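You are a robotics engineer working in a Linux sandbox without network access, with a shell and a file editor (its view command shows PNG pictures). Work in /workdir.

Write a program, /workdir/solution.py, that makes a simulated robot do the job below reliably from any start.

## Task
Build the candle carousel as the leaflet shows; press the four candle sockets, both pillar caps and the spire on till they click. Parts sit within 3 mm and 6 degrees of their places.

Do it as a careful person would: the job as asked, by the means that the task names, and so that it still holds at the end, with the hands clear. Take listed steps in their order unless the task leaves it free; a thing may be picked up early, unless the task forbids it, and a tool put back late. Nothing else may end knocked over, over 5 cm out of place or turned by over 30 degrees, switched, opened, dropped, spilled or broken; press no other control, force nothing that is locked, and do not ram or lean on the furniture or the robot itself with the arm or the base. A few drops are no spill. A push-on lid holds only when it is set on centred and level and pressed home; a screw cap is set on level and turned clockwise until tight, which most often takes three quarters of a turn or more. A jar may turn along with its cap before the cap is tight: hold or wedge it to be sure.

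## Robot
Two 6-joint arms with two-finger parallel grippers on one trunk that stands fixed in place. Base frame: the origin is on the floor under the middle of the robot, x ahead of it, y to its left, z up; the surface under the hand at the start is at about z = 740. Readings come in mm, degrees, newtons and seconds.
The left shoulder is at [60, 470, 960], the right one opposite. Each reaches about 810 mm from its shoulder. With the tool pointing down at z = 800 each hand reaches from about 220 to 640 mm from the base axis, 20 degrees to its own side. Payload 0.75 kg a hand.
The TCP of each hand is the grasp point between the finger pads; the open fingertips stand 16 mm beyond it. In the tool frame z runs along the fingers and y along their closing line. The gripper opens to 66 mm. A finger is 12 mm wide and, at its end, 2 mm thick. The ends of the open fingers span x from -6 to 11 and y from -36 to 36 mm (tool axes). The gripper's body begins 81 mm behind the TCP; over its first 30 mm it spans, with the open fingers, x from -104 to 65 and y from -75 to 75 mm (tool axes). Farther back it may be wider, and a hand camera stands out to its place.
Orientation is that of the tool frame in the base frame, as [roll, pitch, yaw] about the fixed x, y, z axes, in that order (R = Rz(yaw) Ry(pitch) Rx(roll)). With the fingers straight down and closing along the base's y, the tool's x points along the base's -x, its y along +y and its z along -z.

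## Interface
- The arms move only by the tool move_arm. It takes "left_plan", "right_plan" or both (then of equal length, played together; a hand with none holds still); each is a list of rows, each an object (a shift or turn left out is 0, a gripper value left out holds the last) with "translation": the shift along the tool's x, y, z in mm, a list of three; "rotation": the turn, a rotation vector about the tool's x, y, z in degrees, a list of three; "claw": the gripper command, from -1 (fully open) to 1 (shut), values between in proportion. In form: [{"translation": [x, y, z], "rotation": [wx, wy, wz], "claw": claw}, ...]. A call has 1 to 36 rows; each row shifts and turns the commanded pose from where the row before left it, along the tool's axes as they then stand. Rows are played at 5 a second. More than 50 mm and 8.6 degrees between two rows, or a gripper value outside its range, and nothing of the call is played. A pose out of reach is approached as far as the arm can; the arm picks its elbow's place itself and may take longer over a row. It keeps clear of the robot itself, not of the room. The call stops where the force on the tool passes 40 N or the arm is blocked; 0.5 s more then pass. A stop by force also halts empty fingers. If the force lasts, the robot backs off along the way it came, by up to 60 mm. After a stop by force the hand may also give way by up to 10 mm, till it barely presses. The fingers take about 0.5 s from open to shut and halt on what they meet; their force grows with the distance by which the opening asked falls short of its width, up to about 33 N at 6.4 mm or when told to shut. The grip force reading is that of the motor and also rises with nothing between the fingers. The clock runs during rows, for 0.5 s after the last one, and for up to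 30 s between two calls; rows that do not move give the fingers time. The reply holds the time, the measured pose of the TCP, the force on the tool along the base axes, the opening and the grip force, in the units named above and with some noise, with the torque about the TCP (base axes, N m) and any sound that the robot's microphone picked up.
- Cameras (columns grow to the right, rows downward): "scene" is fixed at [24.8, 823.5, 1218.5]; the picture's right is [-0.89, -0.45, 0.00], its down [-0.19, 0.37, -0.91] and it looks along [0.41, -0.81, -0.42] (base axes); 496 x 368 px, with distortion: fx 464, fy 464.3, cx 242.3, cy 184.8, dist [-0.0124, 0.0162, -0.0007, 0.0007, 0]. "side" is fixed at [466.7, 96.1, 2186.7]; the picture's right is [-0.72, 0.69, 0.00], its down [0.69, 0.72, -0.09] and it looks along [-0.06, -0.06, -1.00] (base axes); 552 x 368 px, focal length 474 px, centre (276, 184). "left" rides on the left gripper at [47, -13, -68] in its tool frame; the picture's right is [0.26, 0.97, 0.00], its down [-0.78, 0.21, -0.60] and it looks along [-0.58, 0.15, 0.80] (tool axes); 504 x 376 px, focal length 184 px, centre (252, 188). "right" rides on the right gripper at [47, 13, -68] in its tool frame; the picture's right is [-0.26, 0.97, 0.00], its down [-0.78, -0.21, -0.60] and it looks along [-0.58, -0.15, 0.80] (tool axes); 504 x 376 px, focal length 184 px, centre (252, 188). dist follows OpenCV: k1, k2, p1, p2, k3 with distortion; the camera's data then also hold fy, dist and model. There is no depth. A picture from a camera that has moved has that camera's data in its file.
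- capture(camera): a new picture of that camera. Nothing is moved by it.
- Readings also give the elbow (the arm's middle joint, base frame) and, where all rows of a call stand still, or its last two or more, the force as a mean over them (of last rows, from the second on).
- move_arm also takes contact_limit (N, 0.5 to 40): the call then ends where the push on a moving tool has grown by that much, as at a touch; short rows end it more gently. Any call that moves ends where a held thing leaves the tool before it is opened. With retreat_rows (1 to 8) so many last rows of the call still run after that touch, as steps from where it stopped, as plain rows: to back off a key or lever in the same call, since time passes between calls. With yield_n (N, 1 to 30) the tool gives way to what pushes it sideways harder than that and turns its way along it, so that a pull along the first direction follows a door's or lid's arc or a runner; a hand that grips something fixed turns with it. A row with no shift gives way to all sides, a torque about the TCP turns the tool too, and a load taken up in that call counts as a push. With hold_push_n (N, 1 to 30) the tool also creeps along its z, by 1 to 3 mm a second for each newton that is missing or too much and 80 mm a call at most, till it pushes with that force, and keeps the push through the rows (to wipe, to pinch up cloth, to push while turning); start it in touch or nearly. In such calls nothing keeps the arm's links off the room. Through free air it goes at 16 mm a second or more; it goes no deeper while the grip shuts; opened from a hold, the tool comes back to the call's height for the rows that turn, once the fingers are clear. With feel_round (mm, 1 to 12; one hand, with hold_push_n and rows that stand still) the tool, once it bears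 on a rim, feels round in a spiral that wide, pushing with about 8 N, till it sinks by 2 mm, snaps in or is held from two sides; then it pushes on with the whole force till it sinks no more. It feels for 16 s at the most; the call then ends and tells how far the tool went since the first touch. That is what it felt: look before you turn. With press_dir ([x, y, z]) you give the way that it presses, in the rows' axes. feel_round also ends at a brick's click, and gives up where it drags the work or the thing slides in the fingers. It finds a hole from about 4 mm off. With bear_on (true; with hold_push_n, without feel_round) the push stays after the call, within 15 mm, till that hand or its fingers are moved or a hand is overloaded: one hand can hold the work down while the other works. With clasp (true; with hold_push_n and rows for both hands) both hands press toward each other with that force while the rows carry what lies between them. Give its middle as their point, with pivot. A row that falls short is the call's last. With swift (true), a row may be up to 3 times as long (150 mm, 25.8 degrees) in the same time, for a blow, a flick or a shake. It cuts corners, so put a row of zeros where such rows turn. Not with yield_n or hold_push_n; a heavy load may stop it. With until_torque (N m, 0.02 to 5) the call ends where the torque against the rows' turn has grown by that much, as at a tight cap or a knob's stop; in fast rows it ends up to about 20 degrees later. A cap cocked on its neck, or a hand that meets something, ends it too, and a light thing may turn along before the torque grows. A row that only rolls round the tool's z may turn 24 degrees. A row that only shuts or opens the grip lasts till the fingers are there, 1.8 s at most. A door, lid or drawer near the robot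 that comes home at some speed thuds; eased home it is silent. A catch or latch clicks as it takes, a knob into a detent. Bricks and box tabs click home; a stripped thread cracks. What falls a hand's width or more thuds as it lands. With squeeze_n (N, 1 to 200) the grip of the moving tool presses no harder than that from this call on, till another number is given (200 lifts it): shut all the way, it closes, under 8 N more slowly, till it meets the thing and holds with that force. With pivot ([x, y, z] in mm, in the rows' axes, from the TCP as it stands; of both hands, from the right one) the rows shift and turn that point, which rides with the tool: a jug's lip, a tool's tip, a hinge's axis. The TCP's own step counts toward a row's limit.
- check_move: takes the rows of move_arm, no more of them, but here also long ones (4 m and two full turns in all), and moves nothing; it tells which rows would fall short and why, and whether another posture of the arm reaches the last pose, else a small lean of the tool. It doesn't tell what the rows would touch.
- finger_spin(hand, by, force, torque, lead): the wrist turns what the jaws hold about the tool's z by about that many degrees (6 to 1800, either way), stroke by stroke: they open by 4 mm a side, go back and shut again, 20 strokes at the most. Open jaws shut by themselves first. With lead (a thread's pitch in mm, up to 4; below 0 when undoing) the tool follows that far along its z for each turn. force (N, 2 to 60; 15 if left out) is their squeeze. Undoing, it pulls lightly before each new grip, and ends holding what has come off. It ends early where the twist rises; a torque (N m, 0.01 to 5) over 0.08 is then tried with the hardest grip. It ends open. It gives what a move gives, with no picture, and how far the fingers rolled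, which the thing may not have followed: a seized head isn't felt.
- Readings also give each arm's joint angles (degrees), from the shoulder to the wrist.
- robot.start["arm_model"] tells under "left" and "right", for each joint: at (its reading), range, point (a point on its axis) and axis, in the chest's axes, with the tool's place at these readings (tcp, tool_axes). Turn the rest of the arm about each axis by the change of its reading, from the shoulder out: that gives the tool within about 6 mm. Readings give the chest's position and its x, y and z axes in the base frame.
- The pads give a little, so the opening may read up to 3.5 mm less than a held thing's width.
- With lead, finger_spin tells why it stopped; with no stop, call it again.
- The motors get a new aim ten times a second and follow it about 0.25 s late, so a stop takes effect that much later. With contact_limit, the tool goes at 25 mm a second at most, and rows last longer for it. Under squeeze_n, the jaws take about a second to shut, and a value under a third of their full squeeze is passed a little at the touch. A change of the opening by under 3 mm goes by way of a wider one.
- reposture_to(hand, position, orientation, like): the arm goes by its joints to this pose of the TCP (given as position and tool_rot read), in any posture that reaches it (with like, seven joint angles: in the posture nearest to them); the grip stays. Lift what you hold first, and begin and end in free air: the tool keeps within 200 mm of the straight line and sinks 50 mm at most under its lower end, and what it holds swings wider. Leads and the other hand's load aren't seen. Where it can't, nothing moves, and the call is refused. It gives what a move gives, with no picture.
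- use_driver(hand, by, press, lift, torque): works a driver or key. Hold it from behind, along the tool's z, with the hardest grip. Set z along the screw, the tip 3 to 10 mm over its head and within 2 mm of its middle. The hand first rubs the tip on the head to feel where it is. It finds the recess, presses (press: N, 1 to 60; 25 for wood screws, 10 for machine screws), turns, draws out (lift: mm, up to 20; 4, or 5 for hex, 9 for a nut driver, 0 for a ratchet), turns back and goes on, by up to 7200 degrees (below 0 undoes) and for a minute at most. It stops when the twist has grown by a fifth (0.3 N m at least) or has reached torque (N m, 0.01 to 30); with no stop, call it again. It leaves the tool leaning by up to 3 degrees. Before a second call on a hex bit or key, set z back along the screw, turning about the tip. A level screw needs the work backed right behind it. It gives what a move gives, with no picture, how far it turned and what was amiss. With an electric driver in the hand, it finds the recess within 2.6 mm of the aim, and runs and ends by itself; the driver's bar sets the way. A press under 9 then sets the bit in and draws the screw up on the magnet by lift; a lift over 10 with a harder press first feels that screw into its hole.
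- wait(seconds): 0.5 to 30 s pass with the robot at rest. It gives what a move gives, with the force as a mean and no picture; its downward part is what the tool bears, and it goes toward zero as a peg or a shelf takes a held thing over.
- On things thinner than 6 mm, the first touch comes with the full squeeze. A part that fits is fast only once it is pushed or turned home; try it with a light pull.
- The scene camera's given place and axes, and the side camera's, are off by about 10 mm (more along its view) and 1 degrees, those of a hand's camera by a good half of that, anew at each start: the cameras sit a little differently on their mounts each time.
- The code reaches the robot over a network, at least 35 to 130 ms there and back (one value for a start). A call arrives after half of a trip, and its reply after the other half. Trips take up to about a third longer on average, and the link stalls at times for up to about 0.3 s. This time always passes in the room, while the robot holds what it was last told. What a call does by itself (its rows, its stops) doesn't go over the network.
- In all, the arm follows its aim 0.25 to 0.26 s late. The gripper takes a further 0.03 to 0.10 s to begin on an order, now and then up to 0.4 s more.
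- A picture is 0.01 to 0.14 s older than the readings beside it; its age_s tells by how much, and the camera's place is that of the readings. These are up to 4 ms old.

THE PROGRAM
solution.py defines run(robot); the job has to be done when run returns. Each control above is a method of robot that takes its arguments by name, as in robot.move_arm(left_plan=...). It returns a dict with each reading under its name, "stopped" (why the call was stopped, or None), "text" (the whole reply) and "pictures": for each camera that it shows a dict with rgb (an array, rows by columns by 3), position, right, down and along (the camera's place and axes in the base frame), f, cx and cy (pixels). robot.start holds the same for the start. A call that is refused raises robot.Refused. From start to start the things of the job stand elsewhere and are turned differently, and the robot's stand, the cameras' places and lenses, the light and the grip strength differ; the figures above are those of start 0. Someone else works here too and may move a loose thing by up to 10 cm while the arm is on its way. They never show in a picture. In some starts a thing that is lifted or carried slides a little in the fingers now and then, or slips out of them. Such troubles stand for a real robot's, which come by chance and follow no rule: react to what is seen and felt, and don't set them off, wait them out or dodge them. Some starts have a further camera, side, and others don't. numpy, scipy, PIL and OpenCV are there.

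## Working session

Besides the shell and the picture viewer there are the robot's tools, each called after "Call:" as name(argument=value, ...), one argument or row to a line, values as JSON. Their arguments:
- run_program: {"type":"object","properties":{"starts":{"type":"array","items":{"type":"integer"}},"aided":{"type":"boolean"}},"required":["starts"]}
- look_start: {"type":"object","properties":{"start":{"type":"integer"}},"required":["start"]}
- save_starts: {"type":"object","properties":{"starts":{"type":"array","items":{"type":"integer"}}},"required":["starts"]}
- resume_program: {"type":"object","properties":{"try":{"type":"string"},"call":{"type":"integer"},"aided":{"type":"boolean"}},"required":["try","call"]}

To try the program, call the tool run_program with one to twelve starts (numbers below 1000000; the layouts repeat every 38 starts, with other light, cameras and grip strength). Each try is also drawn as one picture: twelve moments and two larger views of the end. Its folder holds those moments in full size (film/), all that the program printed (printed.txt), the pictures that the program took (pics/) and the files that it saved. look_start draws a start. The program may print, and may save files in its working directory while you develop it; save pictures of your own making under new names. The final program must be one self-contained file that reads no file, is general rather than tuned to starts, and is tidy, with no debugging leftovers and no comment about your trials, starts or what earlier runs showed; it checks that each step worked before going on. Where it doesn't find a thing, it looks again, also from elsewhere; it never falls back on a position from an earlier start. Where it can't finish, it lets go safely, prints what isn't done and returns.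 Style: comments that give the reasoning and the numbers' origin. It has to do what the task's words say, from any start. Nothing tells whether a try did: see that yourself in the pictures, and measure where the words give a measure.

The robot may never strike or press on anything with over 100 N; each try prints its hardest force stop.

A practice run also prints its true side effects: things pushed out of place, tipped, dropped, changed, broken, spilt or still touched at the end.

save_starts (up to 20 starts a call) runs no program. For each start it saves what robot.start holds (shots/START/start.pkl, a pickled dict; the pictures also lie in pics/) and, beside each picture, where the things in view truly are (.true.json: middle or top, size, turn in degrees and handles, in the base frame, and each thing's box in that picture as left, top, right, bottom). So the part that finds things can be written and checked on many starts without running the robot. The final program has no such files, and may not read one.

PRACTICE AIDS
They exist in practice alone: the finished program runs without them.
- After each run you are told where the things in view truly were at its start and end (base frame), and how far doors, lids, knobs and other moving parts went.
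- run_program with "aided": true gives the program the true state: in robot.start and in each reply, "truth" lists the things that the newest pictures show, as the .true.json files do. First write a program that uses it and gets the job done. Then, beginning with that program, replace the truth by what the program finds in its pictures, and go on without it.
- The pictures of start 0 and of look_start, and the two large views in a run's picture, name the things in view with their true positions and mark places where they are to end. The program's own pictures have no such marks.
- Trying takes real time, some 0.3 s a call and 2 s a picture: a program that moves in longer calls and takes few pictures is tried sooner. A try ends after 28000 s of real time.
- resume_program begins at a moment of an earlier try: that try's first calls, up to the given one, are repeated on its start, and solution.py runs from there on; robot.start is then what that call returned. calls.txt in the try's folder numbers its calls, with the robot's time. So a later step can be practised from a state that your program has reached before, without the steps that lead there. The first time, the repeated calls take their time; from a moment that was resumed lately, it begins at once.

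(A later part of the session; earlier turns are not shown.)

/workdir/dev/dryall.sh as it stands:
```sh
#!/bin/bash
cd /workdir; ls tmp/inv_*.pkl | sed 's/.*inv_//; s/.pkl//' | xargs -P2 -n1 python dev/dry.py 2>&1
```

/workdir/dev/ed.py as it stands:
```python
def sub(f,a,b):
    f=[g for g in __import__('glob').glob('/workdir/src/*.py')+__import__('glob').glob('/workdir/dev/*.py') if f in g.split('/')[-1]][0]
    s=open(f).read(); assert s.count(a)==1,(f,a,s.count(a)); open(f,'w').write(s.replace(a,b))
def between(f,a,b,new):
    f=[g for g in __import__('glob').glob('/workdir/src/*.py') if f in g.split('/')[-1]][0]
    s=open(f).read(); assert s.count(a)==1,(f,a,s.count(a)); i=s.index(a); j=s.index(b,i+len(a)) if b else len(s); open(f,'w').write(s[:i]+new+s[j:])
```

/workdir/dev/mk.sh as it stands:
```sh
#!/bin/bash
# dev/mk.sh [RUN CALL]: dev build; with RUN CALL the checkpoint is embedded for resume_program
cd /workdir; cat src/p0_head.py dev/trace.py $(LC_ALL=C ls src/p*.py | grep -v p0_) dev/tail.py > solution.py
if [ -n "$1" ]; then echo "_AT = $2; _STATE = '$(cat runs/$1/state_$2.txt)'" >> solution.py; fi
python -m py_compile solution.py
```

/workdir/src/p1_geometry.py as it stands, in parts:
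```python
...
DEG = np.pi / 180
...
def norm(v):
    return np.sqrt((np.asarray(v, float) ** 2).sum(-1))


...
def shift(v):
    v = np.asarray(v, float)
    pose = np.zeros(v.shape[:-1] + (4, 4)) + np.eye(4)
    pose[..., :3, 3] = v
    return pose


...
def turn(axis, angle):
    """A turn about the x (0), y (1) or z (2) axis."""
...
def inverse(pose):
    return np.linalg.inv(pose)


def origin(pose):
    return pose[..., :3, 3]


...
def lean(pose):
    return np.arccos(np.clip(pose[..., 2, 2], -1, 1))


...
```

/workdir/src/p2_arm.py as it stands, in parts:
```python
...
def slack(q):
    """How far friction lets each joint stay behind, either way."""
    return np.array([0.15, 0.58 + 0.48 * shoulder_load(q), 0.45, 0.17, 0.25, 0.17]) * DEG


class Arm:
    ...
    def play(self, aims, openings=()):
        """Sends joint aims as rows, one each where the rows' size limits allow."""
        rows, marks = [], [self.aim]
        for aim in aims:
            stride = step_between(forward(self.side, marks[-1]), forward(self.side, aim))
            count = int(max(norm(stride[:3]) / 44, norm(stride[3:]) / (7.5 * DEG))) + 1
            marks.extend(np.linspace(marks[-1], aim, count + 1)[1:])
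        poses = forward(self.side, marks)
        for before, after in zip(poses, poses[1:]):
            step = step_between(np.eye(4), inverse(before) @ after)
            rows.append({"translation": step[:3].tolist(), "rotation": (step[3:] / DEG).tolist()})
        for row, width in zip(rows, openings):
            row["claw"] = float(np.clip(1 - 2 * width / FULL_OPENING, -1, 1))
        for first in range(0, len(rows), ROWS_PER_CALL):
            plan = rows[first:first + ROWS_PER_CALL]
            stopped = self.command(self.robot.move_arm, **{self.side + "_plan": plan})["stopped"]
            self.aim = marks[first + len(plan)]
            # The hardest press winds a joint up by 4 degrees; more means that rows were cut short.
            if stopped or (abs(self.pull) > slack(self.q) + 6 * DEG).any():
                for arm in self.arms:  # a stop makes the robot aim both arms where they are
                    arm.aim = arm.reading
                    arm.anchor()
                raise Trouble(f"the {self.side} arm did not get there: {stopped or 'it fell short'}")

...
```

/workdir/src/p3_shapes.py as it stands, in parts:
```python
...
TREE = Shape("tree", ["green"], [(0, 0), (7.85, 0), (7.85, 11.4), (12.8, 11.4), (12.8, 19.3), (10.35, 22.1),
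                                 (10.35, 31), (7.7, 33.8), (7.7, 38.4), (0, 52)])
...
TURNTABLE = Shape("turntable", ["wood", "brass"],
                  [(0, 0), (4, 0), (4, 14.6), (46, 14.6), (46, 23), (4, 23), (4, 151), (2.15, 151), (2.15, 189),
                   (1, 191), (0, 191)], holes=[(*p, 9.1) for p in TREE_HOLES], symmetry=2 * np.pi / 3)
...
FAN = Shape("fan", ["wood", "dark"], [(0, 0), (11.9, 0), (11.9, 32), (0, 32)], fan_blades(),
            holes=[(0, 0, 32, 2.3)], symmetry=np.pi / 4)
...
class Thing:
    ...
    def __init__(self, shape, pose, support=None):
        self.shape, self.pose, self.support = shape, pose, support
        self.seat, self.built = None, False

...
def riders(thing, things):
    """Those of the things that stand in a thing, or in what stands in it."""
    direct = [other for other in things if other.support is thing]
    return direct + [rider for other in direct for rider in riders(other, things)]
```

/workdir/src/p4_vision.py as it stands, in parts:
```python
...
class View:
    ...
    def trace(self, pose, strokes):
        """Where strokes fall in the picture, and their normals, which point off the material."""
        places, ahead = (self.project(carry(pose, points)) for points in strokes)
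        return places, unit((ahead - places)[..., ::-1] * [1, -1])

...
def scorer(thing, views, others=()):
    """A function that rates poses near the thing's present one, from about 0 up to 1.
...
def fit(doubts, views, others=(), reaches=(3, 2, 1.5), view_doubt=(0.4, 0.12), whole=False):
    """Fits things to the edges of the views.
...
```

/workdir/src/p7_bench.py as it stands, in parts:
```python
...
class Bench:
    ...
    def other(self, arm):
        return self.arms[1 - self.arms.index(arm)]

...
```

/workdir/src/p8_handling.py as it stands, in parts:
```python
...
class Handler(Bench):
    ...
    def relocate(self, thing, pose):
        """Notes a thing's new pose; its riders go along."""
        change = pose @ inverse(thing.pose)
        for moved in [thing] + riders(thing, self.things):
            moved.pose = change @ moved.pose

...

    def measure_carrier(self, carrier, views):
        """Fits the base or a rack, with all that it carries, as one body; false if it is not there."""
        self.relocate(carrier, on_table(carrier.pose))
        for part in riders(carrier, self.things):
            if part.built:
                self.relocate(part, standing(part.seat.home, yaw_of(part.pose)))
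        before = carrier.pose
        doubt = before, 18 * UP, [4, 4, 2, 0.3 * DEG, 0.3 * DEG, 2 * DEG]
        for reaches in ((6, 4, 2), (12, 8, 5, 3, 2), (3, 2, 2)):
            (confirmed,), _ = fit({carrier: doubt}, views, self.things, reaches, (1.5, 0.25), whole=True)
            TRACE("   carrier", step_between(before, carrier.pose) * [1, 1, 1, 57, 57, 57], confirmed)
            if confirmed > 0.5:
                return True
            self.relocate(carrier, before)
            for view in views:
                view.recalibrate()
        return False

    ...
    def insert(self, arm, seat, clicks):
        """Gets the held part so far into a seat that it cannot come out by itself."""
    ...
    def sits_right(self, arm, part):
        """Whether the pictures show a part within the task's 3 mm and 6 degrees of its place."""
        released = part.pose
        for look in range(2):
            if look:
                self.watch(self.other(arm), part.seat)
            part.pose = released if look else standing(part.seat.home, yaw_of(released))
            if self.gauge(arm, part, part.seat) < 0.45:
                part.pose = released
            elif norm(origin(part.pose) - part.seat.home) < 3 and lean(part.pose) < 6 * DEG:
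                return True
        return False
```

View /workdir/tmp/a.png

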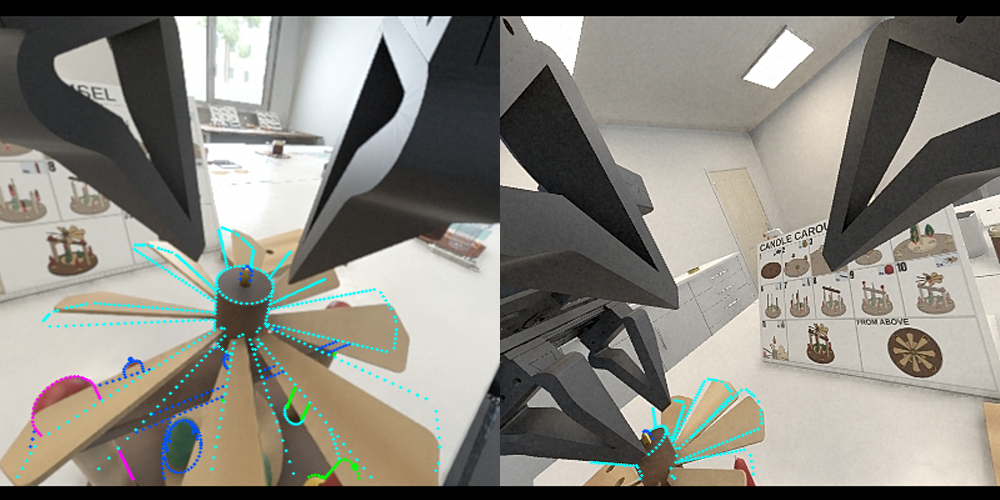

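```bash
cd /workdir && for s in 12 7; do sed -n '/MOVE cross/,/MOVE pillar cap/p' runs/014_start$s/trace.txt | grep -v "fit \|#\|viewp\|measure" | tail -32 | cut -c1-110; echo; done
```

```text
    inch right want [0.5 -0.7 -0.7] step [0.9 -0.3 -1.2] miss [-0.5 -0.0 -0.8]
    inch right want [-0.5 -0.0 -0.8] step [-0.4 -0.1 -0.1] miss [-0.5 0.1 -1.0]
    inch right want [-0.5 0.1 -2.5] step [-3.0 2.2 -2.2] miss [0.3 0.4 1.0]
    inch right want [0.3 0.4 -1.5] step [0.3 0.5 -2.8] miss [0.2 0.2 -1.0]
    inch right want [0.2 0.2 -3.5] step [0.0 0.2 -3.2] miss [0.9 -0.1 0.5]
    inch right want [0.9 -0.1 -2.0] step [3.0 -2.2 -2.8] miss [0.4 -0.2 -0.8]
    inch right want [0.2 -0.1 -5.3] step [-0.1 0.3 -5.0] miss [-0.2 0.7 -0.8]
    inch right want [-0.0 0.3 -5.3] step [0.4 -0.3 -5.1] miss [-0.0 -0.2 -1.6]
    inch right want [-0.0 0.0 -6.1] step [0.1 0.4 -5.9] miss [0.2 0.7 0.2]
    inch right want [0.1 0.4 -4.3] step [-0.0 -0.2 -4.7] miss [-0.0 0.3 -0.3]
    inch right want [0.0 0.3 -4.8] step [0.1 0.2 -5.9] miss [0.1 0.7 0.2]
    inch right want [0.1 0.5 -2.3] step [-0.0 -0.1 -3.0] miss [-0.3 0.3 -1.2]
    inch right want [-0.1 0.4 -3.7] step [0.2 0.1 -4.0] miss [-0.6 -0.0 -1.5]
    inch right want [-0.4 0.2 -4.0] step [0.2 0.2 -4.0] miss [-0.6 -0.3 -2.2]
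    inch right want [-0.5 -0.1 -4.7] step [0.0 0.3 -4.1] miss [-0.8 -0.2 -2.2]
  lowered 35.52 of 30 [1.3 0.2 -35.5] False
  travel left [291.5 47.1 979.1] gap 28.95 miss [-3.0 1.9 1.8 -0.4 -0.3 -0.1] t 1609.50
   gauge 0.45 off [4.1 -1.8 41.1] lean 2.46 [np.float64(0.3), np.float64(0.3)]
   gauge 0.47 off [-1.6 0.7 24.4] lean 0.68 [np.float64(1.8), np.float64(0.3)]
   gauge 0.48 off [-0.3 0.2 23.4] lean 0.39 [np.float64(1.4), np.float64(0.2)]
    inch right want [0.3 -0.2 -2.5] step [0.1 0.1 -2.5] miss [0.0 -0.3 -1.1]
    inch right want [0.0 -0.3 -3.6] step [0.2 -0.2 -2.5] miss [0.3 -0.5 -0.5]
    inch right want [0.3 -0.5 -3.0] step [-0.2 0.2 -2.5] miss [-0.3 -1.4 -2.5]
    inch right want [-0.3 -1.4 -5.0] step [0.2 -0.1 -2.5] miss [-0.7 -1.9 -2.4]
    inch right want [-0.3 -1.0 -6.9] step [1.5 0.2 -4.5] miss [-0.6 -1.5 -2.7]
    inch right want [-0.4 -1.2 -7.2] step [0.3 0.2 -4.5] miss [-0.5 -1.6 -4.3]
    inch right want [-0.5 -1.4 -8.8] step [0.9 -0.5 -4.5] miss [-2.1 -2.5 -8.6]
  lowered 11.51 of 20 [2.6 3.9 -11.5] False
   gauge 0.33 off [2.4 0.3 6.7] lean 1.87 [np.float64(0.4), np.float64(0.4)]
PLACED cross bar [2.4 0.3 6.7] 1.87 t 1631.60 truth [412.0, 1.0] z [874.0, 905.0] tilt 7
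STATE 964 real 2612.95 cpu 55.12
MOVE pillar cap right cost 2.87 grasp 1 [463.7 -201.4 739.2] [395.7 -67.9 894.9] final

    inch right want [-0.7 0.4 -3.3] step [-1.5 3.8 0.4] miss [-0.1 -0.3 0.6]
    inch right want [-0.1 -0.3 -1.9] step [-0.4 -2.3 -0.8] miss [-0.4 -0.3 -0.9]
    inch right want [-0.4 -0.3 -3.4] step [0.6 -0.4 -3.1] miss [-1.2 -0.9 -2.8]
    inch right want [-1.2 -0.9 -5.3] step [0.1 0.1 -3.3] miss [-0.3 -0.5 -1.1]
    inch right want [-0.1 -0.3 -5.6] step [-0.7 1.0 -6.6] miss [-0.4 -0.5 -0.4]
    inch right want [-0.2 -0.4 -4.9] step [-0.7 1.0 -6.5] miss [0.5 -0.7 1.6]
    inch right want [0.1 -0.6 -2.9] step [3.4 -2.7 -4.5] miss [0.3 -0.1 3.8]
    inch right want [0.2 -0.3 1.3] step [0.7 0.4 5.7] miss [0.9 0.2 0.8]
    inch right want [0.5 -0.1 -1.7] step [-2.1 0.3 -5.0] miss [-0.3 -0.4 -1.2]
    inch right want [0.1 -0.2 -3.7] step [-1.2 1.5 -4.5] miss [0.6 -0.9 0.6]
    inch right want [0.3 -0.6 -1.9] step [3.4 -0.6 -1.2] miss [-0.2 -0.7 1.0]
    inch right want [0.1 -0.6 -1.5] step [-1.1 -1.8 -0.9] miss [0.2 -0.5 -1.0]
    inch right want [0.1 -0.5 -3.5] step [2.5 2.3 -3.3] miss [0.0 -0.6 -0.2]
  lowered 36.78 of 30 [-0.2 1.1 -36.8] False
  travel left [351.8 34.2 957.3] gap 22.33 miss [4.9 2.8 2.5 -0.5 -0.6 0.4] t 1628.70
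   gauge 0.43 off [0.0 2.0 38.7] lean 0.80 [np.float64(0.3), np.float64(1.1)]
   gauge 0.43 off [-0.0 0.1 25.2] lean 0.51 [np.float64(0.2), np.float64(1.7)]
    inch right want [0.0 -0.1 -4.5] step [0.2 -0.2 -4.5] miss [0.2 -0.3 -1.3]
    inch right want [0.2 -0.3 -3.8] step [0.1 -0.0 -2.6] miss [0.6 -0.2 0.1]
    inch right want [0.6 -0.2 -2.4] step [-2.7 3.0 -1.9] miss [0.9 -1.3 -1.3]
    inch right want [0.9 -1.3 -3.8] step [2.6 -2.8 -2.4] miss [1.2 -0.6 -1.0]
    inch right want [0.6 -0.3 -5.5] step [0.0 0.0 -5.3] miss [0.9 0.0 -0.9]
    inch right want [0.7 -0.1 -5.4] step [-2.4 3.1 -3.1] miss [1.3 -0.7 -1.6]
    inch right want [1.0 -0.4 -4.1] step [2.5 -1.9 0.8] miss [1.2 -0.1 -3.1]
    inch right want [1.1 -0.3 -5.6] step [0.2 0.2 -2.2] miss [1.3 -0.3 -2.4]
    inch right want [1.2 -0.3 -4.9] step [0.6 0.2 -2.3] miss [1.3 -1.1 -4.4]
    inch right want [1.3 -0.7 -6.9] step [-0.6 -1.2 -7.3] miss [-0.4 -2.3 -7.2]
  lowered 18.57 of 20 [-0.9 3.0 -18.6] False
   gauge 0.48 off [-0.4 1.9 0.6] lean 1.76 [np.float64(1.9), np.float64(1.5)]
PLACED cross bar [-0.4 1.9 0.6] 1.76 t 1648.80 truth [461.0, 30.0] z [875.0, 885.0] tilt 0
STATE 949 real 2568.66 cpu 52.91
MOVE pillar cap right cost 1.66 grasp 1 [365.7 -73.9 738.3] [470.1 -48.1 894.2] final
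```

```bash
cd /workdir && python - <<'EOF'
import sys; sys.path.insert(0,'dev')
from ed import *
sub('p8','''    def measure_carrier(self, carrier, views):
''','''    def measure_twist(self, thing, views):
        """The turntable and the fan spin freely; this finds how far one has turned, with any trees on it."""
        twists = np.linspace(-0.5, 0.5, 61) * thing.shape.symmetry
        changes = thing.pose @ turn(2, twists) @ inverse(thing.pose)
        scores = scorer(thing, views, self.things)(thing.pose + 0 * changes, twists) - 0.04 * abs(twists)
        for tree in riders(thing, [other for other in self.things if other.shape is TREE]):
            poses = shift(origin(changes @ tree.pose - tree.pose)) @ tree.pose
            scores += scorer(tree, views, self.things)(poses, 0 * twists)
        self.relocate(thing, changes[scores.argmax()] @ thing.pose)

    def measure_carrier(self, carrier, views):
''')
sub('p8','''        for reaches in ((6, 4, 2), (12, 8, 5, 3, 2), (3, 2, 2)):
            (confirmed,), _ = fit({carrier: doubt}, views, self.things, reaches, (1.5, 0.25), whole=True)
''','''        for reaches in ((6, 4), (12, 8, 5, 3), (2,)):
            fit({carrier: doubt}, views, self.things, reaches, (1.5, 0.25), whole=True)
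            for part in riders(carrier, self.things):
                if part.shape in (TURNTABLE, FAN):
                    self.measure_twist(part, views)
            (confirmed,), _ = fit({carrier: doubt}, views, self.things, (3, 2), (1.5, 0.25), whole=True)
''')
sub('p8','''            elif norm(origin(part.pose) - part.seat.home) < 3 and lean(part.pose) < 6 * DEG:
                return True
        return False
''','''            elif max(norm(origin(part.pose) - part.seat.home) / 3, lean(part.pose) / (6 * DEG)) < 1 + part.doubted / 4:
                return True
        part.doubted += 1  # if it looks no better when put in anew, the pictures are likelier at fault
        return False
''')
sub('p3','self.seat, self.built = None, False','self.seat, self.built, self.doubted = None, False, 0')
sub('p2','''            # The hardest press winds a joint up by 4 degrees; more means that rows were cut short.
            if stopped or (abs(self.pull) > slack(self.q) + 6 * DEG).any():''','''            # The hardest press winds a joint up by 7 degrees; more means that rows were cut short.
            if stopped or (abs(self.pull) > slack(self.q) + 8 * DEG).any():''')
EOF
(python tmp/g2.py 014_start12 > tmp/o1.txt 2>&1 &) ; python tmp/g2.py 014_start7 | grep "tree\|fan\|ntable"; sleep 5; grep "tree\|fan\|ntable" tmp/o1.txt
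```

```text
ntable carrier 0.87 grab  0.71 0.95 | sits True c0.72 [71. 76.] off [ 0.3  0.5 -0.4] lean 2.2
tree grab  0.58 0.93 | sits True c0.84 [84. 89.] off [0.4 0.3 0.3] lean 0.8
tree grab  0.55 0.94 | sits True c0.82 [84. 88.] off [-0.4  0.1  0.4] lean 0.7
tree grab  0.57 0.96 | sits True c0.80 [86. 89.] off [-0.4 -1.2  0.6] lean 1.8
fan grab  0.65 0.83 | sits True c0.81 [81. 82.] off [-0.1 -0.3 -0. ] lean 0.3
ntable carrier 0.86 grab  0.78 0.97 | sits True c0.85 [92.  0.] off [ 0.4  0.4 -0.2] lean 0.1
tree grab  0.52 0.93 | sits True c0.88 [90. 92.] off [0.4 0.4 0.1] lean 0.7
tree grab  0.62 0.93 | sits True c0.87 [92. 93.] off [-0.2  0.1  0.2] lean 0.7
tree grab  0.62 0.96 | sits True c0.87 [83. 91.] off [-0.3  0.2  0.1] lean 0.2
fan grab  0.60 0.86 | sits True c0.79 [84. 88.] off [ 1.1 -0.9  0.2] lean 0.2
```

```bash
cd /workdir && dev/mk.sh && wc solution.py
```

```text
  2321  14698 121506 solution.py
```

Call:
run_program(
  starts=[76,79,81,96,109,90,101,78],
  aided=true,
)

```text
start 76: the program ran to its end; ended at 1878 s after 1116 calls; force stops 0; side effects: none; picture: runs/016_start76/film.png
truly, at the start (base frame, mm): carousel base middle [442.0, 23.0, 749.0], turned 178.0 degrees; red candle middle [376.0, 363.0, 780.0], turned -100.0 degrees; red candle middle [366.0, 307.0, 780.0], turned -100.0 degrees; red candle middle [356.0, 252.0, 780.0], turned -100.0 degrees; red candle middle [345.0, 197.0, 780.0], turned -100.0 degrees; spindle bush middle [289.0, -295.0, 750.0], turned -174.0 degrees; turntable middle [548.0, -288.0, 844.0], turned -98.0 degrees; wooden tree middle [272.0, 48.0, 766.0], turned -56.0 degrees; wooden tree middle [460.0, -275.0, 766.0], turned -178.0 degrees; wooden tree middle [265.0,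 -202.0, 766.0], turned -96.0 degrees; pillar middle [567.0, -145.0, 818.0], turned -98.0 degrees; pillar middle [559.0, -199.0, 818.0], turned -98.0 degrees; cross bar middle [378.0, -256.0, 745.0], turned -62.0 degrees; carousel fan middle [538.0, 360.0, 756.0], turned -136.0 degrees; candle socket middle [321.0, 373.0, 763.0], turned -100.0 degrees; candle socket middle [311.0, 318.0, 763.0], turned -100.0 degrees
truly, at the end (base frame, mm): carousel base middle [414.0, 28.0, 749.0], turned 178.0 degrees; red candle middle [360.0, 87.0, 798.0], turned -160.0 degrees; red candle middle [473.0, 83.0, 798.0], turned -120.0 degrees; red candle middle [356.0, -29.0, 798.0], turned 20.0 degrees; red candle middle [470.0, -30.0, 798.0], turned -80.0 degrees; spindle bush middle [414.0, 28.0, 758.0], turned 91.0 degrees; turntable middle [415.0, 28.0, 852.0], turned -158.0 degrees; wooden tree middle [445.0, 23.0, 800.0], turned -105.0 degrees; wooden tree middle [403.0, 56.0, 800.0], turned 11.0 degrees; wooden tree middle [395.0, 3.0, 800.0], turned -146.0 degrees; pillar middle [342.0, 30.0, 819.0], turned -58.0 degrees; pillar middle [486.0, 25.0, 819.0], turned -81.0 degrees; cross bar middle [414.0, 27.0, 880.0], turned 178.0 degrees; carousel fan middle [414.0, 27.0, 924.0], turned -144.0 degrees; candle socket middle [359.0, 87.0, 763.0], turned -128.0 degrees; candle socket middle [473.0, 83.0, 763.0], turned -52.0 degrees

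start 79: the program ran to its end; ended at 1847 s after 1162 calls; force stops 0; side effects: none; picture: runs/016_start79/film.png
truly, at the start (base frame, mm): carousel base middle [493.0, 9.0, 749.0], turned -104.0 degrees; red candle middle [349.0, 354.0, 780.0], turned -94.0 degrees; red candle middle [346.0, 299.0, 780.0], turned -94.0 degrees; red candle middle [342.0, 243.0, 780.0], turned -94.0 degrees; red candle middle [338.0, 187.0, 780.0], turned -94.0 degrees; spindle bush middle [279.0, -163.0, 750.0], turned 119.0 degrees; turntable middle [592.0, -330.0, 844.0], turned -87.0 degrees; wooden tree middle [320.0, 14.0, 766.0], turned 126.0 degrees; wooden tree middle [318.0, -39.0, 766.0], turned -48.0 degrees; wooden tree middle [481.0, -405.0, 766.0], turned 170.0 degrees; pillar middle [584.0, -185.0, 818.0], turned -87.0 degrees; pillar middle [587.0, -240.0, 818.0], turned -87.0 degrees; cross bar middle [324.0, -181.0, 745.0], turned -92.0 degrees; carousel fan middle [498.0, 334.0, 756.0], turned -116.0 degrees; candle socket middle [293.0, 358.0, 763.0], turned -94.0 degrees; candle socket middle [290.0, 302.0, 763.0], turned -94.0 degrees
truly, at the end (base frame, mm): carousel base middle [473.0, 7.0, 749.0], turned -104.0 degrees; red candle middle [431.0, 76.0, 798.0], turned -91.0 degrees; red candle middle [406.0, -36.0, 798.0], turned -31.0 degrees; red candle middle [542.0, 48.0, 798.0], turned -40.0 degrees; red candle middle [515.0, -62.0, 797.0], turned -91.0 degrees; spindle bush middle [473.0, 7.0, 758.0], turned 19.0 degrees; turntable middle [473.0, 7.0, 852.0], turned -166.0 degrees; wooden tree middle [503.0, -2.0, 800.0], turned 54.0 degrees; wooden tree middle [466.0, 37.0, 800.0], turned 111.0 degrees; wooden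 tree middle [452.0, -14.0, 800.0], turned 160.0 degrees; pillar middle [456.0, -63.0, 819.0], turned -71.0 degrees; pillar middle [490.0, 77.0, 819.0], turned -159.0 degrees; cross bar middle [473.0, 7.0, 880.0], turned -104.0 degrees; carousel fan middle [474.0, 7.0, 924.0], turned -85.0 degrees; candle socket middle [431.0, 76.0, 763.0], turned -111.0 degrees; candle socket middle [405.0, -35.0, 764.0], turned 162.0 degrees

start 81: the program ran to its end; ended at 1868 s after 1165 calls; force stops 0; side effects: none; picture: runs/016_start81/film.png
truly, at the start (base frame, mm): carousel base middle [549.0, 61.0, 749.0], turned -85.0 degrees; red candle middle [389.0, 407.0, 780.0], turned -81.0 degrees; red candle middle [398.0, 352.0, 780.0], turned -81.0 degrees; red candle middle [406.0, 297.0, 780.0], turned -81.0 degrees; red candle middle [415.0, 241.0, 780.0], turned -81.0 degrees; spindle bush middle [459.0, -215.0, 750.0], turned 148.0 degrees; turntable middle [583.0, -276.0, 844.0], turned -93.0 degrees; wooden tree middle [568.0, -389.0, 766.0], turned 141.0 degrees; wooden tree middle [329.0, 51.0, 766.0], turned 1.0 degrees; wooden tree middle [375.0, -317.0, 766.0], turned -57.0 degrees; pillar middle [591.0, -132.0, 818.0], turned -93.0 degrees; pillar middle [588.0, -187.0, 818.0], turned -93.0 degrees; cross bar middle [393.0, -56.0, 745.0], turned 84.0 degrees; carousel fan middle [624.0, 327.0, 756.0], turned 132.0 degrees; candle socket middle [334.0, 398.0, 763.0], turned -81.0 degrees; candle socket middle [342.0, 343.0, 763.0], turned -81.0 degrees
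truly, at the end (base frame, mm): carousel base middle [471.0, 3.0, 749.0], turned -86.0 degrees; red candle middle [410.0, 55.0, 798.0], turned -50.0 degrees; red candle middle [524.0, 64.0, 798.0], turned -81.0 degrees; red candle middle [418.0, -58.0, 798.0], turned -31.0 degrees; red candle middle [531.0, -49.0, 798.0], turned 5.0 degrees; spindle bush middle [471.0, 3.0, 758.0], turned 102.0 degrees; turntable middle [471.0, 3.0, 852.0], turned -154.0 degrees; wooden tree middle [458.0, 31.0, 800.0], turned 9.0 degrees; wooden tree middle [502.0, 1.0, 800.0], turned -63.0 degrees; wooden tree middle [454.0, -22.0, 800.0], turned -86.0 degrees; pillar middle [465.0, 75.0, 819.0], turned -67.0 degrees; pillar middle [476.0, -69.0, 819.0], turned -72.0 degrees; cross bar middle [471.0, 3.0, 880.0], turned 94.0 degrees; carousel fan middle [624.0, 327.0, 756.0], turned 132.0 degrees; candle socket middle [410.0, 56.0, 763.0], turned -126.0 degrees; candle socket middle [523.0, 64.0, 763.0], turned 169.0 degrees
Not finished (a pillar cap is out of reach). Still to be fitted: 1 x pillar cap, 1 x fan, 1 x spire

start 96: the program ran to its end; ended at 1716 s after 997 calls; force stops 0; side effects: none; picture: runs/016_start96/film.png
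truly, at the start (base frame, mm): carousel base middle [434.0, 87.0, 749.0], turned -16.0 degrees; red candle middle [409.0, 473.0, 780.0], turned -88.0 degrees; red candle middle [411.0, 417.0, 780.0], turned -88.0 degrees; red candle middle [413.0, 361.0, 780.0], turned -88.0 degrees; red candle middle [416.0, 305.0, 780.0], turned -88.0 degrees; spindle bush middle [521.0, -336.0, 750.0], turned 28.0 degrees; turntable middle [608.0, -245.0, 844.0], turned -90.0 degrees; wooden tree middle [606.0, -13.0, 766.0], turned 51.0 degrees; wooden tree middle [631.0, 115.0, 766.0], turned 20.0 degrees; wooden tree middle [434.0, -278.0, 766.0], turned 104.0 degrees; pillar middle [608.0, -100.0, 818.0], turned -90.0 degrees; pillar middle [608.0, -155.0, 818.0], turned -90.0 degrees; cross bar middle [428.0, -141.0, 745.0], turned -134.0 degrees; carousel fan middle [554.0, 356.0, 756.0], turned -102.0 degrees; candle socket middle [353.0, 471.0, 763.0], turned -88.0 degrees; candle socket middle [355.0, 415.0, 763.0], turned -88.0 degrees
truly, at the end (base frame, mm): carousel base middle [428.0, 35.0, 749.0], turned -17.0 degrees; red candle middle [391.0, 106.0, 798.0], turned -179.0 degrees; red candle middle [357.0, -2.0, 797.0], turned -19.0 degrees; red candle middle [500.0, 73.0, 798.0], turned -90.0 degrees; red candle middle [466.0, -34.0, 798.0], turned -21.0 degrees; spindle bush middle [428.0, 36.0, 758.0], turned -10.0 degrees; turntable middle [428.0, 36.0, 852.0], turned -149.0 degrees; wooden tree middle [413.0, 62.0, 800.0], turned -24.0 degrees; wooden tree middle [459.0, 36.0, 800.0], turned -115.0 degrees; wooden tree middle [413.0, 9.0, 800.0], turned 86.0 degrees; pillar middle [360.0, 57.0, 819.0], turned -55.0 degrees; pillar middle [497.0,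 14.0, 819.0], turned -41.0 degrees; cross bar middle [428.0, 36.0, 880.0], turned -17.0 degrees; carousel fan middle [554.0, 356.0, 756.0], turned -102.0 degrees; candle socket middle [391.0, 107.0, 763.0], turned -127.0 degrees; candle socket middle [357.0, -2.0, 763.0], turned -73.0 degrees
Not finished (a pillar cap is out of reach). Still to be fitted: 1 x pillar cap, 1 x fan, 1 x spire

start 109: the program ran to its end; ended at 1835 s after 1149 calls; force stops 0; side effects: none; picture: runs/016_start109/film.png
truly, at the start (base frame, mm): carousel base middle [487.0, -18.0, 749.0], turned -89.0 degrees; red candle middle [411.0, 299.0, 780.0], turned -96.0 degrees; red candle middle [405.0, 243.0, 780.0], turned -96.0 degrees; red candle middle [399.0, 188.0, 780.0], turned -96.0 degrees; red candle middle [393.0, 132.0, 780.0], turned -96.0 degrees; spindle bush middle [411.0, -159.0, 750.0], turned 115.0 degrees; turntable middle [611.0, -338.0, 844.0], turned -88.0 degrees; wooden tree middle [346.0, 34.0, 766.0], turned 163.0 degrees; wooden tree middle [676.0, -122.0, 766.0], turned -14.0 degrees; wooden tree middle [342.0, -182.0, 766.0], turned -174.0 degrees; pillar middle [607.0, -193.0, 818.0], turned -88.0 degrees; pillar middle [608.0, -248.0, 818.0], turned -88.0 degrees; cross bar middle [443.0, -322.0, 745.0], turned 67.0 degrees; carousel fan middle [560.0, 206.0, 756.0], turned 70.0 degrees; candle socket middle [355.0, 305.0, 763.0], turned -96.0 degrees; candle socket middle [349.0, 249.0, 763.0], turned -96.0 degrees
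truly, at the end (base frame, mm): carousel base middle [424.0, -26.0, 749.0], turned -89.0 degrees; red candle middle [367.0, 28.0, 798.0], turned -81.0 degrees; red candle middle [480.0, 32.0, 798.0], turned -100.0 degrees; red candle middle [369.0, -84.0, 799.0], turned -40.0 degrees; red candle middle [483.0, -82.0, 798.0], turned -21.0 degrees; spindle bush middle [425.0, -26.0, 758.0], turned 126.0 degrees; turntable middle [425.0, -26.0, 852.0], turned -54.0 degrees; wooden tree middle [422.0, 5.0, 800.0], turned -148.0 degrees; wooden tree middle [400.0, -44.0, 800.0], turned 55.0 degrees; wooden tree middle [454.0, -38.0, 800.0], turned 156.0 degrees; pillar middle [426.0, -98.0, 819.0], turned -59.0 degrees; pillar middle [423.0, 46.0, 819.0], turned -131.0 degrees; cross bar middle [424.0, -26.0, 880.0], turned 91.0 degrees; carousel fan middle [425.0, -26.0, 924.0], turned 70.0 degrees; candle socket middle [366.0, 29.0, 764.0], turned -133.0 degrees; candle socket middle [480.0, 32.0, 763.0], turned -29.0 degrees

start 90: the program ran to its end; ended at 1743 s after 1044 calls; force stops 0; side effects: none; picture: runs/016_start90/film.png
truly, at the start (base frame, mm): carousel base middle [478.0, 30.0, 749.0], turned -90.0 degrees; red candle middle [360.0, 374.0, 780.0], turned -83.0 degrees; red candle middle [367.0, 319.0, 780.0], turned -83.0 degrees; red candle middle [374.0, 263.0, 780.0], turned -83.0 degrees; red candle middle [381.0, 207.0, 780.0], turned -83.0 degrees; spindle bush middle [330.0, -419.0, 750.0], turned -16.0 degrees; turntable middle [531.0, -299.0, 844.0], turned -92.0 degrees; wooden tree middle [634.0, -8.0, 766.0], turned 86.0 degrees; wooden tree middle [327.0, 7.0, 766.0], turned -99.0 degrees; wooden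 tree middle [280.0, -65.0, 766.0], turned -125.0 degrees; pillar middle [536.0, -155.0, 818.0], turned -92.0 degrees; pillar middle [534.0, -209.0, 818.0], turned -92.0 degrees; cross bar middle [370.0, -175.0, 745.0], turned 65.0 degrees; carousel fan middle [545.0, 317.0, 756.0], turned -77.0 degrees; candle socket middle [305.0, 367.0, 763.0], turned -83.0 degrees; candle socket middle [312.0, 312.0, 763.0], turned -83.0 degrees
truly, at the end (base frame, mm): carousel base middle [474.0, 21.0, 749.0], turned -90.0 degrees; red candle middle [417.0, 77.0, 797.0], turned -94.0 degrees; red candle middle [532.0, 77.0, 798.0], turned -80.0 degrees; red candle middle [418.0, -37.0, 798.0], turned -19.0 degrees; red candle middle [532.0, -34.0, 798.0], turned 14.0 degrees; spindle bush middle [474.0, 21.0, 758.0], turned -78.0 degrees; turntable middle [474.0, 21.0, 852.0], turned -83.0 degrees; wooden tree middle [444.0, 17.0, 800.0], turned 86.0 degrees; wooden tree middle [493.0, -4.0, 800.0], turned -137.0 degrees; wooden tree middle [486.0, 49.0, 800.0], turned -110.0 degrees; pillar middle [474.0, 92.0, 819.0], turned -158.0 degrees; pillar middle [474.0, -51.0, 819.0], turned -73.0 degrees; cross bar middle [474.0, 21.0, 880.0], turned 90.0 degrees; carousel fan middle [474.0, 21.0, 924.0], turned -61.0 degrees; candle socket middle [417.0, 77.0, 763.0], turned -108.0 degrees; candle socket middle [531.0, 78.0, 763.0], turned -164.0 degrees

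start 101: the program ran to its end; ended at 2184 s after 1381 calls; force stops 0; side effects: none; picture: runs/016_start101/film.png
truly, at the start (base frame, mm): carousel base middle [612.0, 89.0, 749.0], turned 9.0 degrees; red candle middle [466.0, 425.0, 780.0], turned -99.0 degrees; red candle middle [457.0, 370.0, 780.0], turned -99.0 degrees; red candle middle [448.0, 315.0, 780.0], turned -99.0 degrees; red candle middle [440.0, 260.0, 780.0], turned -99.0 degrees; spindle bush middle [583.0, -305.0, 750.0], turned -145.0 degrees; turntable middle [691.0, -244.0, 844.0], turned -85.0 degrees; wooden tree middle [454.0, -56.0, 766.0], turned -113.0 degrees; wooden tree middle [493.0, -313.0, 766.0], turned -4.0 degrees; wooden tree middle [485.0, -152.0, 766.0], turned 42.0 degrees; pillar middle [678.0, -99.0, 818.0], turned -85.0 degrees; pillar middle [683.0, -154.0, 818.0], turned -85.0 degrees; cross bar middle [497.0, -217.0, 745.0], turned -7.0 degrees; carousel fan middle [614.0, 402.0, 756.0], turned 161.0 degrees; candle socket middle [410.0, 434.0, 763.0], turned -99.0 degrees; candle socket middle [402.0, 379.0, 763.0], turned -99.0 degrees
truly, at the end (base frame, mm): carousel base middle [486.0, 20.0, 749.0], turned 8.0 degrees; red candle middle [421.0, 68.0, 798.0], turned -160.0 degrees; red candle middle [439.0, -45.0, 798.0], turned 0.0 degrees; red candle middle [535.0, 84.0, 798.0], turned -80.0 degrees; red candle middle [551.0, -28.0, 798.0], turned -92.0 degrees; turntable middle [487.0, 21.0, 852.0], turned 102.0 degrees; wooden tree middle [466.0, 44.0, 800.0], turned 116.0 degrees; wooden tree middle [477.0, -9.0, 800.0], turned -35.0 degrees; wooden tree middle [517.0, 27.0, 800.0], turned 124.0 degrees; pillar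 middle [415.0, 10.0, 819.0], turned -19.0 degrees; pillar middle [557.0, 30.0, 819.0], turned -76.0 degrees; cross bar middle [486.0, 20.0, 880.0], turned 8.0 degrees; carousel fan middle [487.0, 21.0, 924.0], turned 130.0 degrees; candle socket middle [421.0, 68.0, 763.0], turned -98.0 degrees; candle socket middle [534.0, 85.0, 764.0], turned -43.0 degrees; candle socket middle [438.0, -45.0, 763.0], turned -63.0 degrees

start 78: the program ran to its end; ended at 1353 s after 813 calls; force stops 0; side effects: none; picture: runs/016_start78/film.png
truly, at the start (base frame, mm): carousel base middle [566.0, -95.0, 749.0], turned -91.0 degrees; red candle middle [461.0, 276.0, 780.0], turned -92.0 degrees; red candle middle [459.0, 220.0, 780.0], turned -92.0 degrees; red candle middle [457.0, 164.0, 780.0], turned -92.0 degrees; red candle middle [455.0, 108.0, 780.0], turned -92.0 degrees; spindle bush middle [505.0, -250.0, 750.0], turned 78.0 degrees; turntable middle [651.0, -415.0, 844.0], turned -95.0 degrees; wooden tree middle [705.0, -117.0, 766.0], turned 93.0 degrees; wooden tree middle [547.0, -266.0, 766.0], turned -10.0 degrees; wooden tree middle [532.0, -417.0, 766.0], turned -80.0 degrees; pillar middle [663.0, -270.0, 818.0], turned -95.0 degrees; pillar middle [658.0, -325.0, 818.0], turned -95.0 degrees; cross bar middle [429.0, -305.0, 745.0], turned -100.0 degrees; carousel fan middle [640.0, 193.0, 756.0], turned -85.0 degrees; candle socket middle [405.0, 278.0, 763.0], turned -92.0 degrees; candle socket middle [403.0, 222.0, 763.0], turned -92.0 degrees
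truly, at the end (base frame, mm): carousel base middle [476.0, -53.0, 749.0], turned -94.0 degrees; red candle middle [537.0, -1.0, 798.0], turned -70.0 degrees; red candle middle [423.0, 8.0, 798.0], turned -79.0 degrees; red candle middle [416.0, -107.0, 798.0], turned -160.0 degrees; red candle middle [529.0, -113.0, 798.0], turned -30.0 degrees; spindle bush middle [476.0, -53.0, 758.0], turned 68.0 degrees; turntable middle [476.0, -52.0, 852.0], turned 90.0 degrees; wooden tree middle [461.0, -79.0, 800.0], turned 152.0 degrees; wooden tree middle [507.0, -52.0, 800.0], turned 131.0 degrees; wooden tree middle [461.0, -25.0, 800.0], turned -174.0 degrees; pillar middle [480.0, 19.0, 819.0], turned -89.0 degrees; pillar middle [471.0, -125.0, 819.0], turned -69.0 degrees; cross bar middle [431.0, -305.0, 745.0], turned -102.0 degrees; carousel fan middle [640.0, 193.0, 756.0], turned -85.0 degrees; candle socket middle [423.0, 8.0, 763.0], turned -93.0 degrees; candle socket middle [536.0, 0.0, 763.0], turned -173.0 degrees
Not finished (a cross bar is out of reach). Still to be fitted: 1 x cross bar, 2 x pillar cap, 1 x fan, 1 x spire
```

```bash
cd /workdir && cat > dev/sum.sh <<'EOF'
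#!/bin/bash
# short summary of a run's trace
awk '/^MOVE|^ASIDE/{s=$0; sub(/ \[.*/,"",s); sub(/MOVE /,"",s); sub(/candle socket/,"socket",s); sub(/cost /,"",s); sub(/tilt /,"t",s); printf "\n%s", s; next} /lowered/{printf " L%.0f", $2; next} /^  press/{printf "p"; next} /gauge/{printf "."; next} /HEARD/{printf " %s", $2; next} /^  #/{n=$1; next} /^TROUBLE|^FOUND|^TURN|^STATION|^DRAWN|^STOPPED|^REFUSED|GiveUp|Error/{printf "\n  !%s %s", n, substr($0,1,130); next} /^PLACED/{s=$0; sub(/^[^[]*/,"",s); sub(/truth \[[^]]*\]/,"",s); sub(/ True /,"",s); gsub(/\.0[],]/,"",s); printf " %s %s", n, s}' /workdir/runs/$1/trace.txt; echo
EOF
dev/sum.sh 016_start76; grep -h "^TEXT" runs/016_start76/trace.txt | cut -c1-250 | head; for s in 79 81 96 109 90 101 78; do echo == $s; dev/sum.sh 016_start$s | grep '!\|False'; grep "^END" runs/016_start$s/trace.txt; done
```

```text
  !#23 STATION [444.3 21.4 740.0] [404.0 20.0 740.0] -2.58 L-2
  !#25 TROUBLE the base is not where it was
  !#29 STATION [444.5 21.4 740.3] [404.0 20.0 740.0] -2.58 L7
  !#32 DRAWN [416.9 25.7 740.2] -2.62
socket left 3.93 t30.. L3pp snappp. #40 [0.0 0.3 0.6] 1.97 z [750 776 tilt 0
socket left 3.09 t12. L2pp snappp. #46 [-0.1 0.1 0.6] 2.64 z [750 776 tilt 0
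socket left 3.08 t12.. L2pp snappp. #54 [0.1 -0.3 0.7] 1.02 z [750 776 tilt 1
socket left 2.61 t0. L2ppp snappp. #60 [-0.1 0.0 0.3] 0.09 z [750 776 tilt 0
bush right 3.68 t22.. L10. #68 [0.2 -0.1 0.3] 0.05 z [748 768 tilt 0
turntable right 1.29 t22.. L11. #76 [0.3 0.3 -0.2] 0.14 z [757 948 tilt 0
tree left 4.24 t38. L8. #82 [0.3 0.5 0.5] 0.44 z [774 826 tilt 0
tree right 4.65 t38.. L7. #90 [-0.7 0.0 0.5] 0.93 z [774 826 tilt 0
  !#90 TURN -87.48 1.03 left 9
tree right 5.37 t46... L7. #102 [0.0 -0.7 0.6] 1.15 z [774 826 tilt 0
pillar right 2.84 t38.. L14. #110 [0.4 -0.7 1.7] 0.60 z [745 893 tilt 0
pillar right 1.45 t22.. L1.. L13. #122 [0.1 -0.6 2 0.37 z [745 893 tilt 0
candle right 5.94 t46.. L15. #130 [0.3 0.0 -0.5] 1.28 z [761 835 tilt 2
candle left 4.80 t30. L15. #136 [-0.5 1.2 -0.3] 3.04 z [761 835 tilt 2
candle left 2.20 t12.. L15. #144 [-0.2 0.5 -0.6] 0.30 z [761 834 tilt 0
candle left 2.18 t0. L15. #150 [0.2 0.5 -0.5] 0.96 z [761 834 tilt 1
cross bar right 5.16 t38... L-1. L12... L35.. L-3.. L0.. L3.... L17. #188 [0.1 -0.4 -0.2] 1.03 z [875 885 tilt 0
pillar cap right 3.01 t30.. L-2. snap L8p. #198 [0.7 0.3 0.3] 2.33
pillar cap right 2.25 t12.. L7 snappp. #206 [0.1 0.4 0.5] 0.54
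fan left 1.71 t22.. L42. #214 [0.1 -0.4 -0.5] 0.26 z [908 940 tilt 0
spire right 3.38 t30.. L-0p snappp. #222 [0.0 -0.1 0.1] 0.16
TEXT 1 reposture_to 
TEXT 2 move_arm left joints allow a turn about the tool's z of: [150.0, -190.0]
TEXT 3 reposture_to 
TEXT 4 move_arm right joints allow a turn about the tool's z of: [190.0, -150.0]
TEXT 5 reposture_to 
TEXT 6 move_arm left joints allow a turn about the tool's z of: [150.0, -190.0]
TEXT 9 move_arm left joints allow a turn about the tool's z of: [160.0, -180.0]
TEXT 26 move_arm right joints allow a turn about the tool's z of: [190.0, -150.0]
TEXT 29 move_arm right joints allow a turn about the tool's z of: [180.0, -160.0]
== 79
  !#25 STATION [487.2 12.3 740.0] [452.0 4.0 740.0] 76.78 L6
  !#28 DRAWN [467.8 12.2 739.9] 76.96
  !#82 TROUBLE the turntable does not line up.. L-0.. L11. #92 [0.6 0.3 -0.1] 0.11 z [757 948 tilt 0
  !#110 TURN -105.26 1.70 left 11
END 1162 t 1847.30 real 2532.59 cpu 74.77
== 81
  !#23 STATION [544.5 67.8 740.0] [444.0 -4.0 740.0] -84.57
  !#28 DRAWN [468.3 6.4 739.3] -85.52
  !#94 TURN -98.95 1.47 left 10
  !#130 TROUBLE the pillar does not go in.. L-1... L2. L1... L-1
  !#148 TROUBLE the pillar does not go in.. L12. #154 [0.5 0.5 0.4] 0.17 z [745 893 tilt 0
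  !#226 TROUBLE a pillar cap is out of reach
  !#226 TROUBLE a pillar cap is out of reach
  !#226 TROUBLE a pillar cap is out of reach
  !#226 TROUBLE a pillar cap is out of reach
END 1165 t 1868.00 real 2423.69 cpu 79.27
== 96
  !#24 STATION [436.1 83.0 740.0] [412.0 28.0 740.0] -17.20
  !#29 DRAWN [429.3 31.4 739.8] -18.56
  !#93 TURN -100.86 1.15 left 10
  !#183 TROUBLE a pillar cap is out of reach
  !#183 TROUBLE a pillar cap is out of reach
  !#183 TROUBLE a pillar cap is out of reach
  !#183 TROUBLE a pillar cap is out of reach
END 997 t 1715.70 real 2316.83 cpu 61.20
== 109
  !#24 STATION [489.0 -17.3 740.0] [412.0 -20.0 740.0] -88.46
  !#29 DRAWN [427.0 -24.3 739.7] -88.39
  !#115 TROUBLE the pillar does not go in.. L2. L2.. L2. L3
  !#127 TROUBLE the pillar does not go in.. L13. #133 [0.6 -0.1 0.1] 0.17 z [745 893 tilt 0
END 1149 t 1834.70 real 2529.29 cpu 72.37
== 90
  !#24 STATION [478.4 30.2 740.0] [460.0 12.0 740.0] -89.60
  !#29 DRAWN [474.0 20.6 739.6] -89.36
END 1044 t 1743.20 real 2328.32 cpu 69.35
== 101
  !#24 STATION [614.3 88.4 740.0] [460.0 4.0 740.0] 8.47
  !#33 DRAWN [489.9 18.4 740.1] 7.69
  !#85 TURN -100.50 1.77 left 10
  !#97 TURN -122.07 2.38 left 10
  !#125 TROUBLE the pillar does not go in.. L1.. L3. L3.... L2
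  !#143 TROUBLE the pillar does not go in. L13. #147 [0.3 -0.0 0.1] 0.45 z [745 893 tilt 0
  !#171 TROUBLE the candle does not go in. L15. #175 [-0.0 -0.4 -0.5] 1.00 z [761 834 tilt 0
  !#234 TROUBLE the fan is not where it was
  !#236 FOUND fan [655.6 485.2 740.5] 0.00 0.62
END 1381 t 2184.30 real 3166.00 cpu 79.70
== 78
  !#24 STATION [562.4 -94.7 740.0] [452.0 -44.0 740.0] -90.95
  !#29 DRAWN [473.4 -53.8 739.8] -93.95
  !#79 TURN -113.54 1.41 right 11
  !#91 TURN -126.76 2.08 right 12
  !#149 TROUBLE a cross bar is out of reach
  !#149 TROUBLE a cross bar is out of reach
  !#149 TROUBLE a cross bar is out of reach
  !#149 TROUBLE a cross bar is out of reach
END 813 t 1353.20 real 1702.55 cpu 50.18
```

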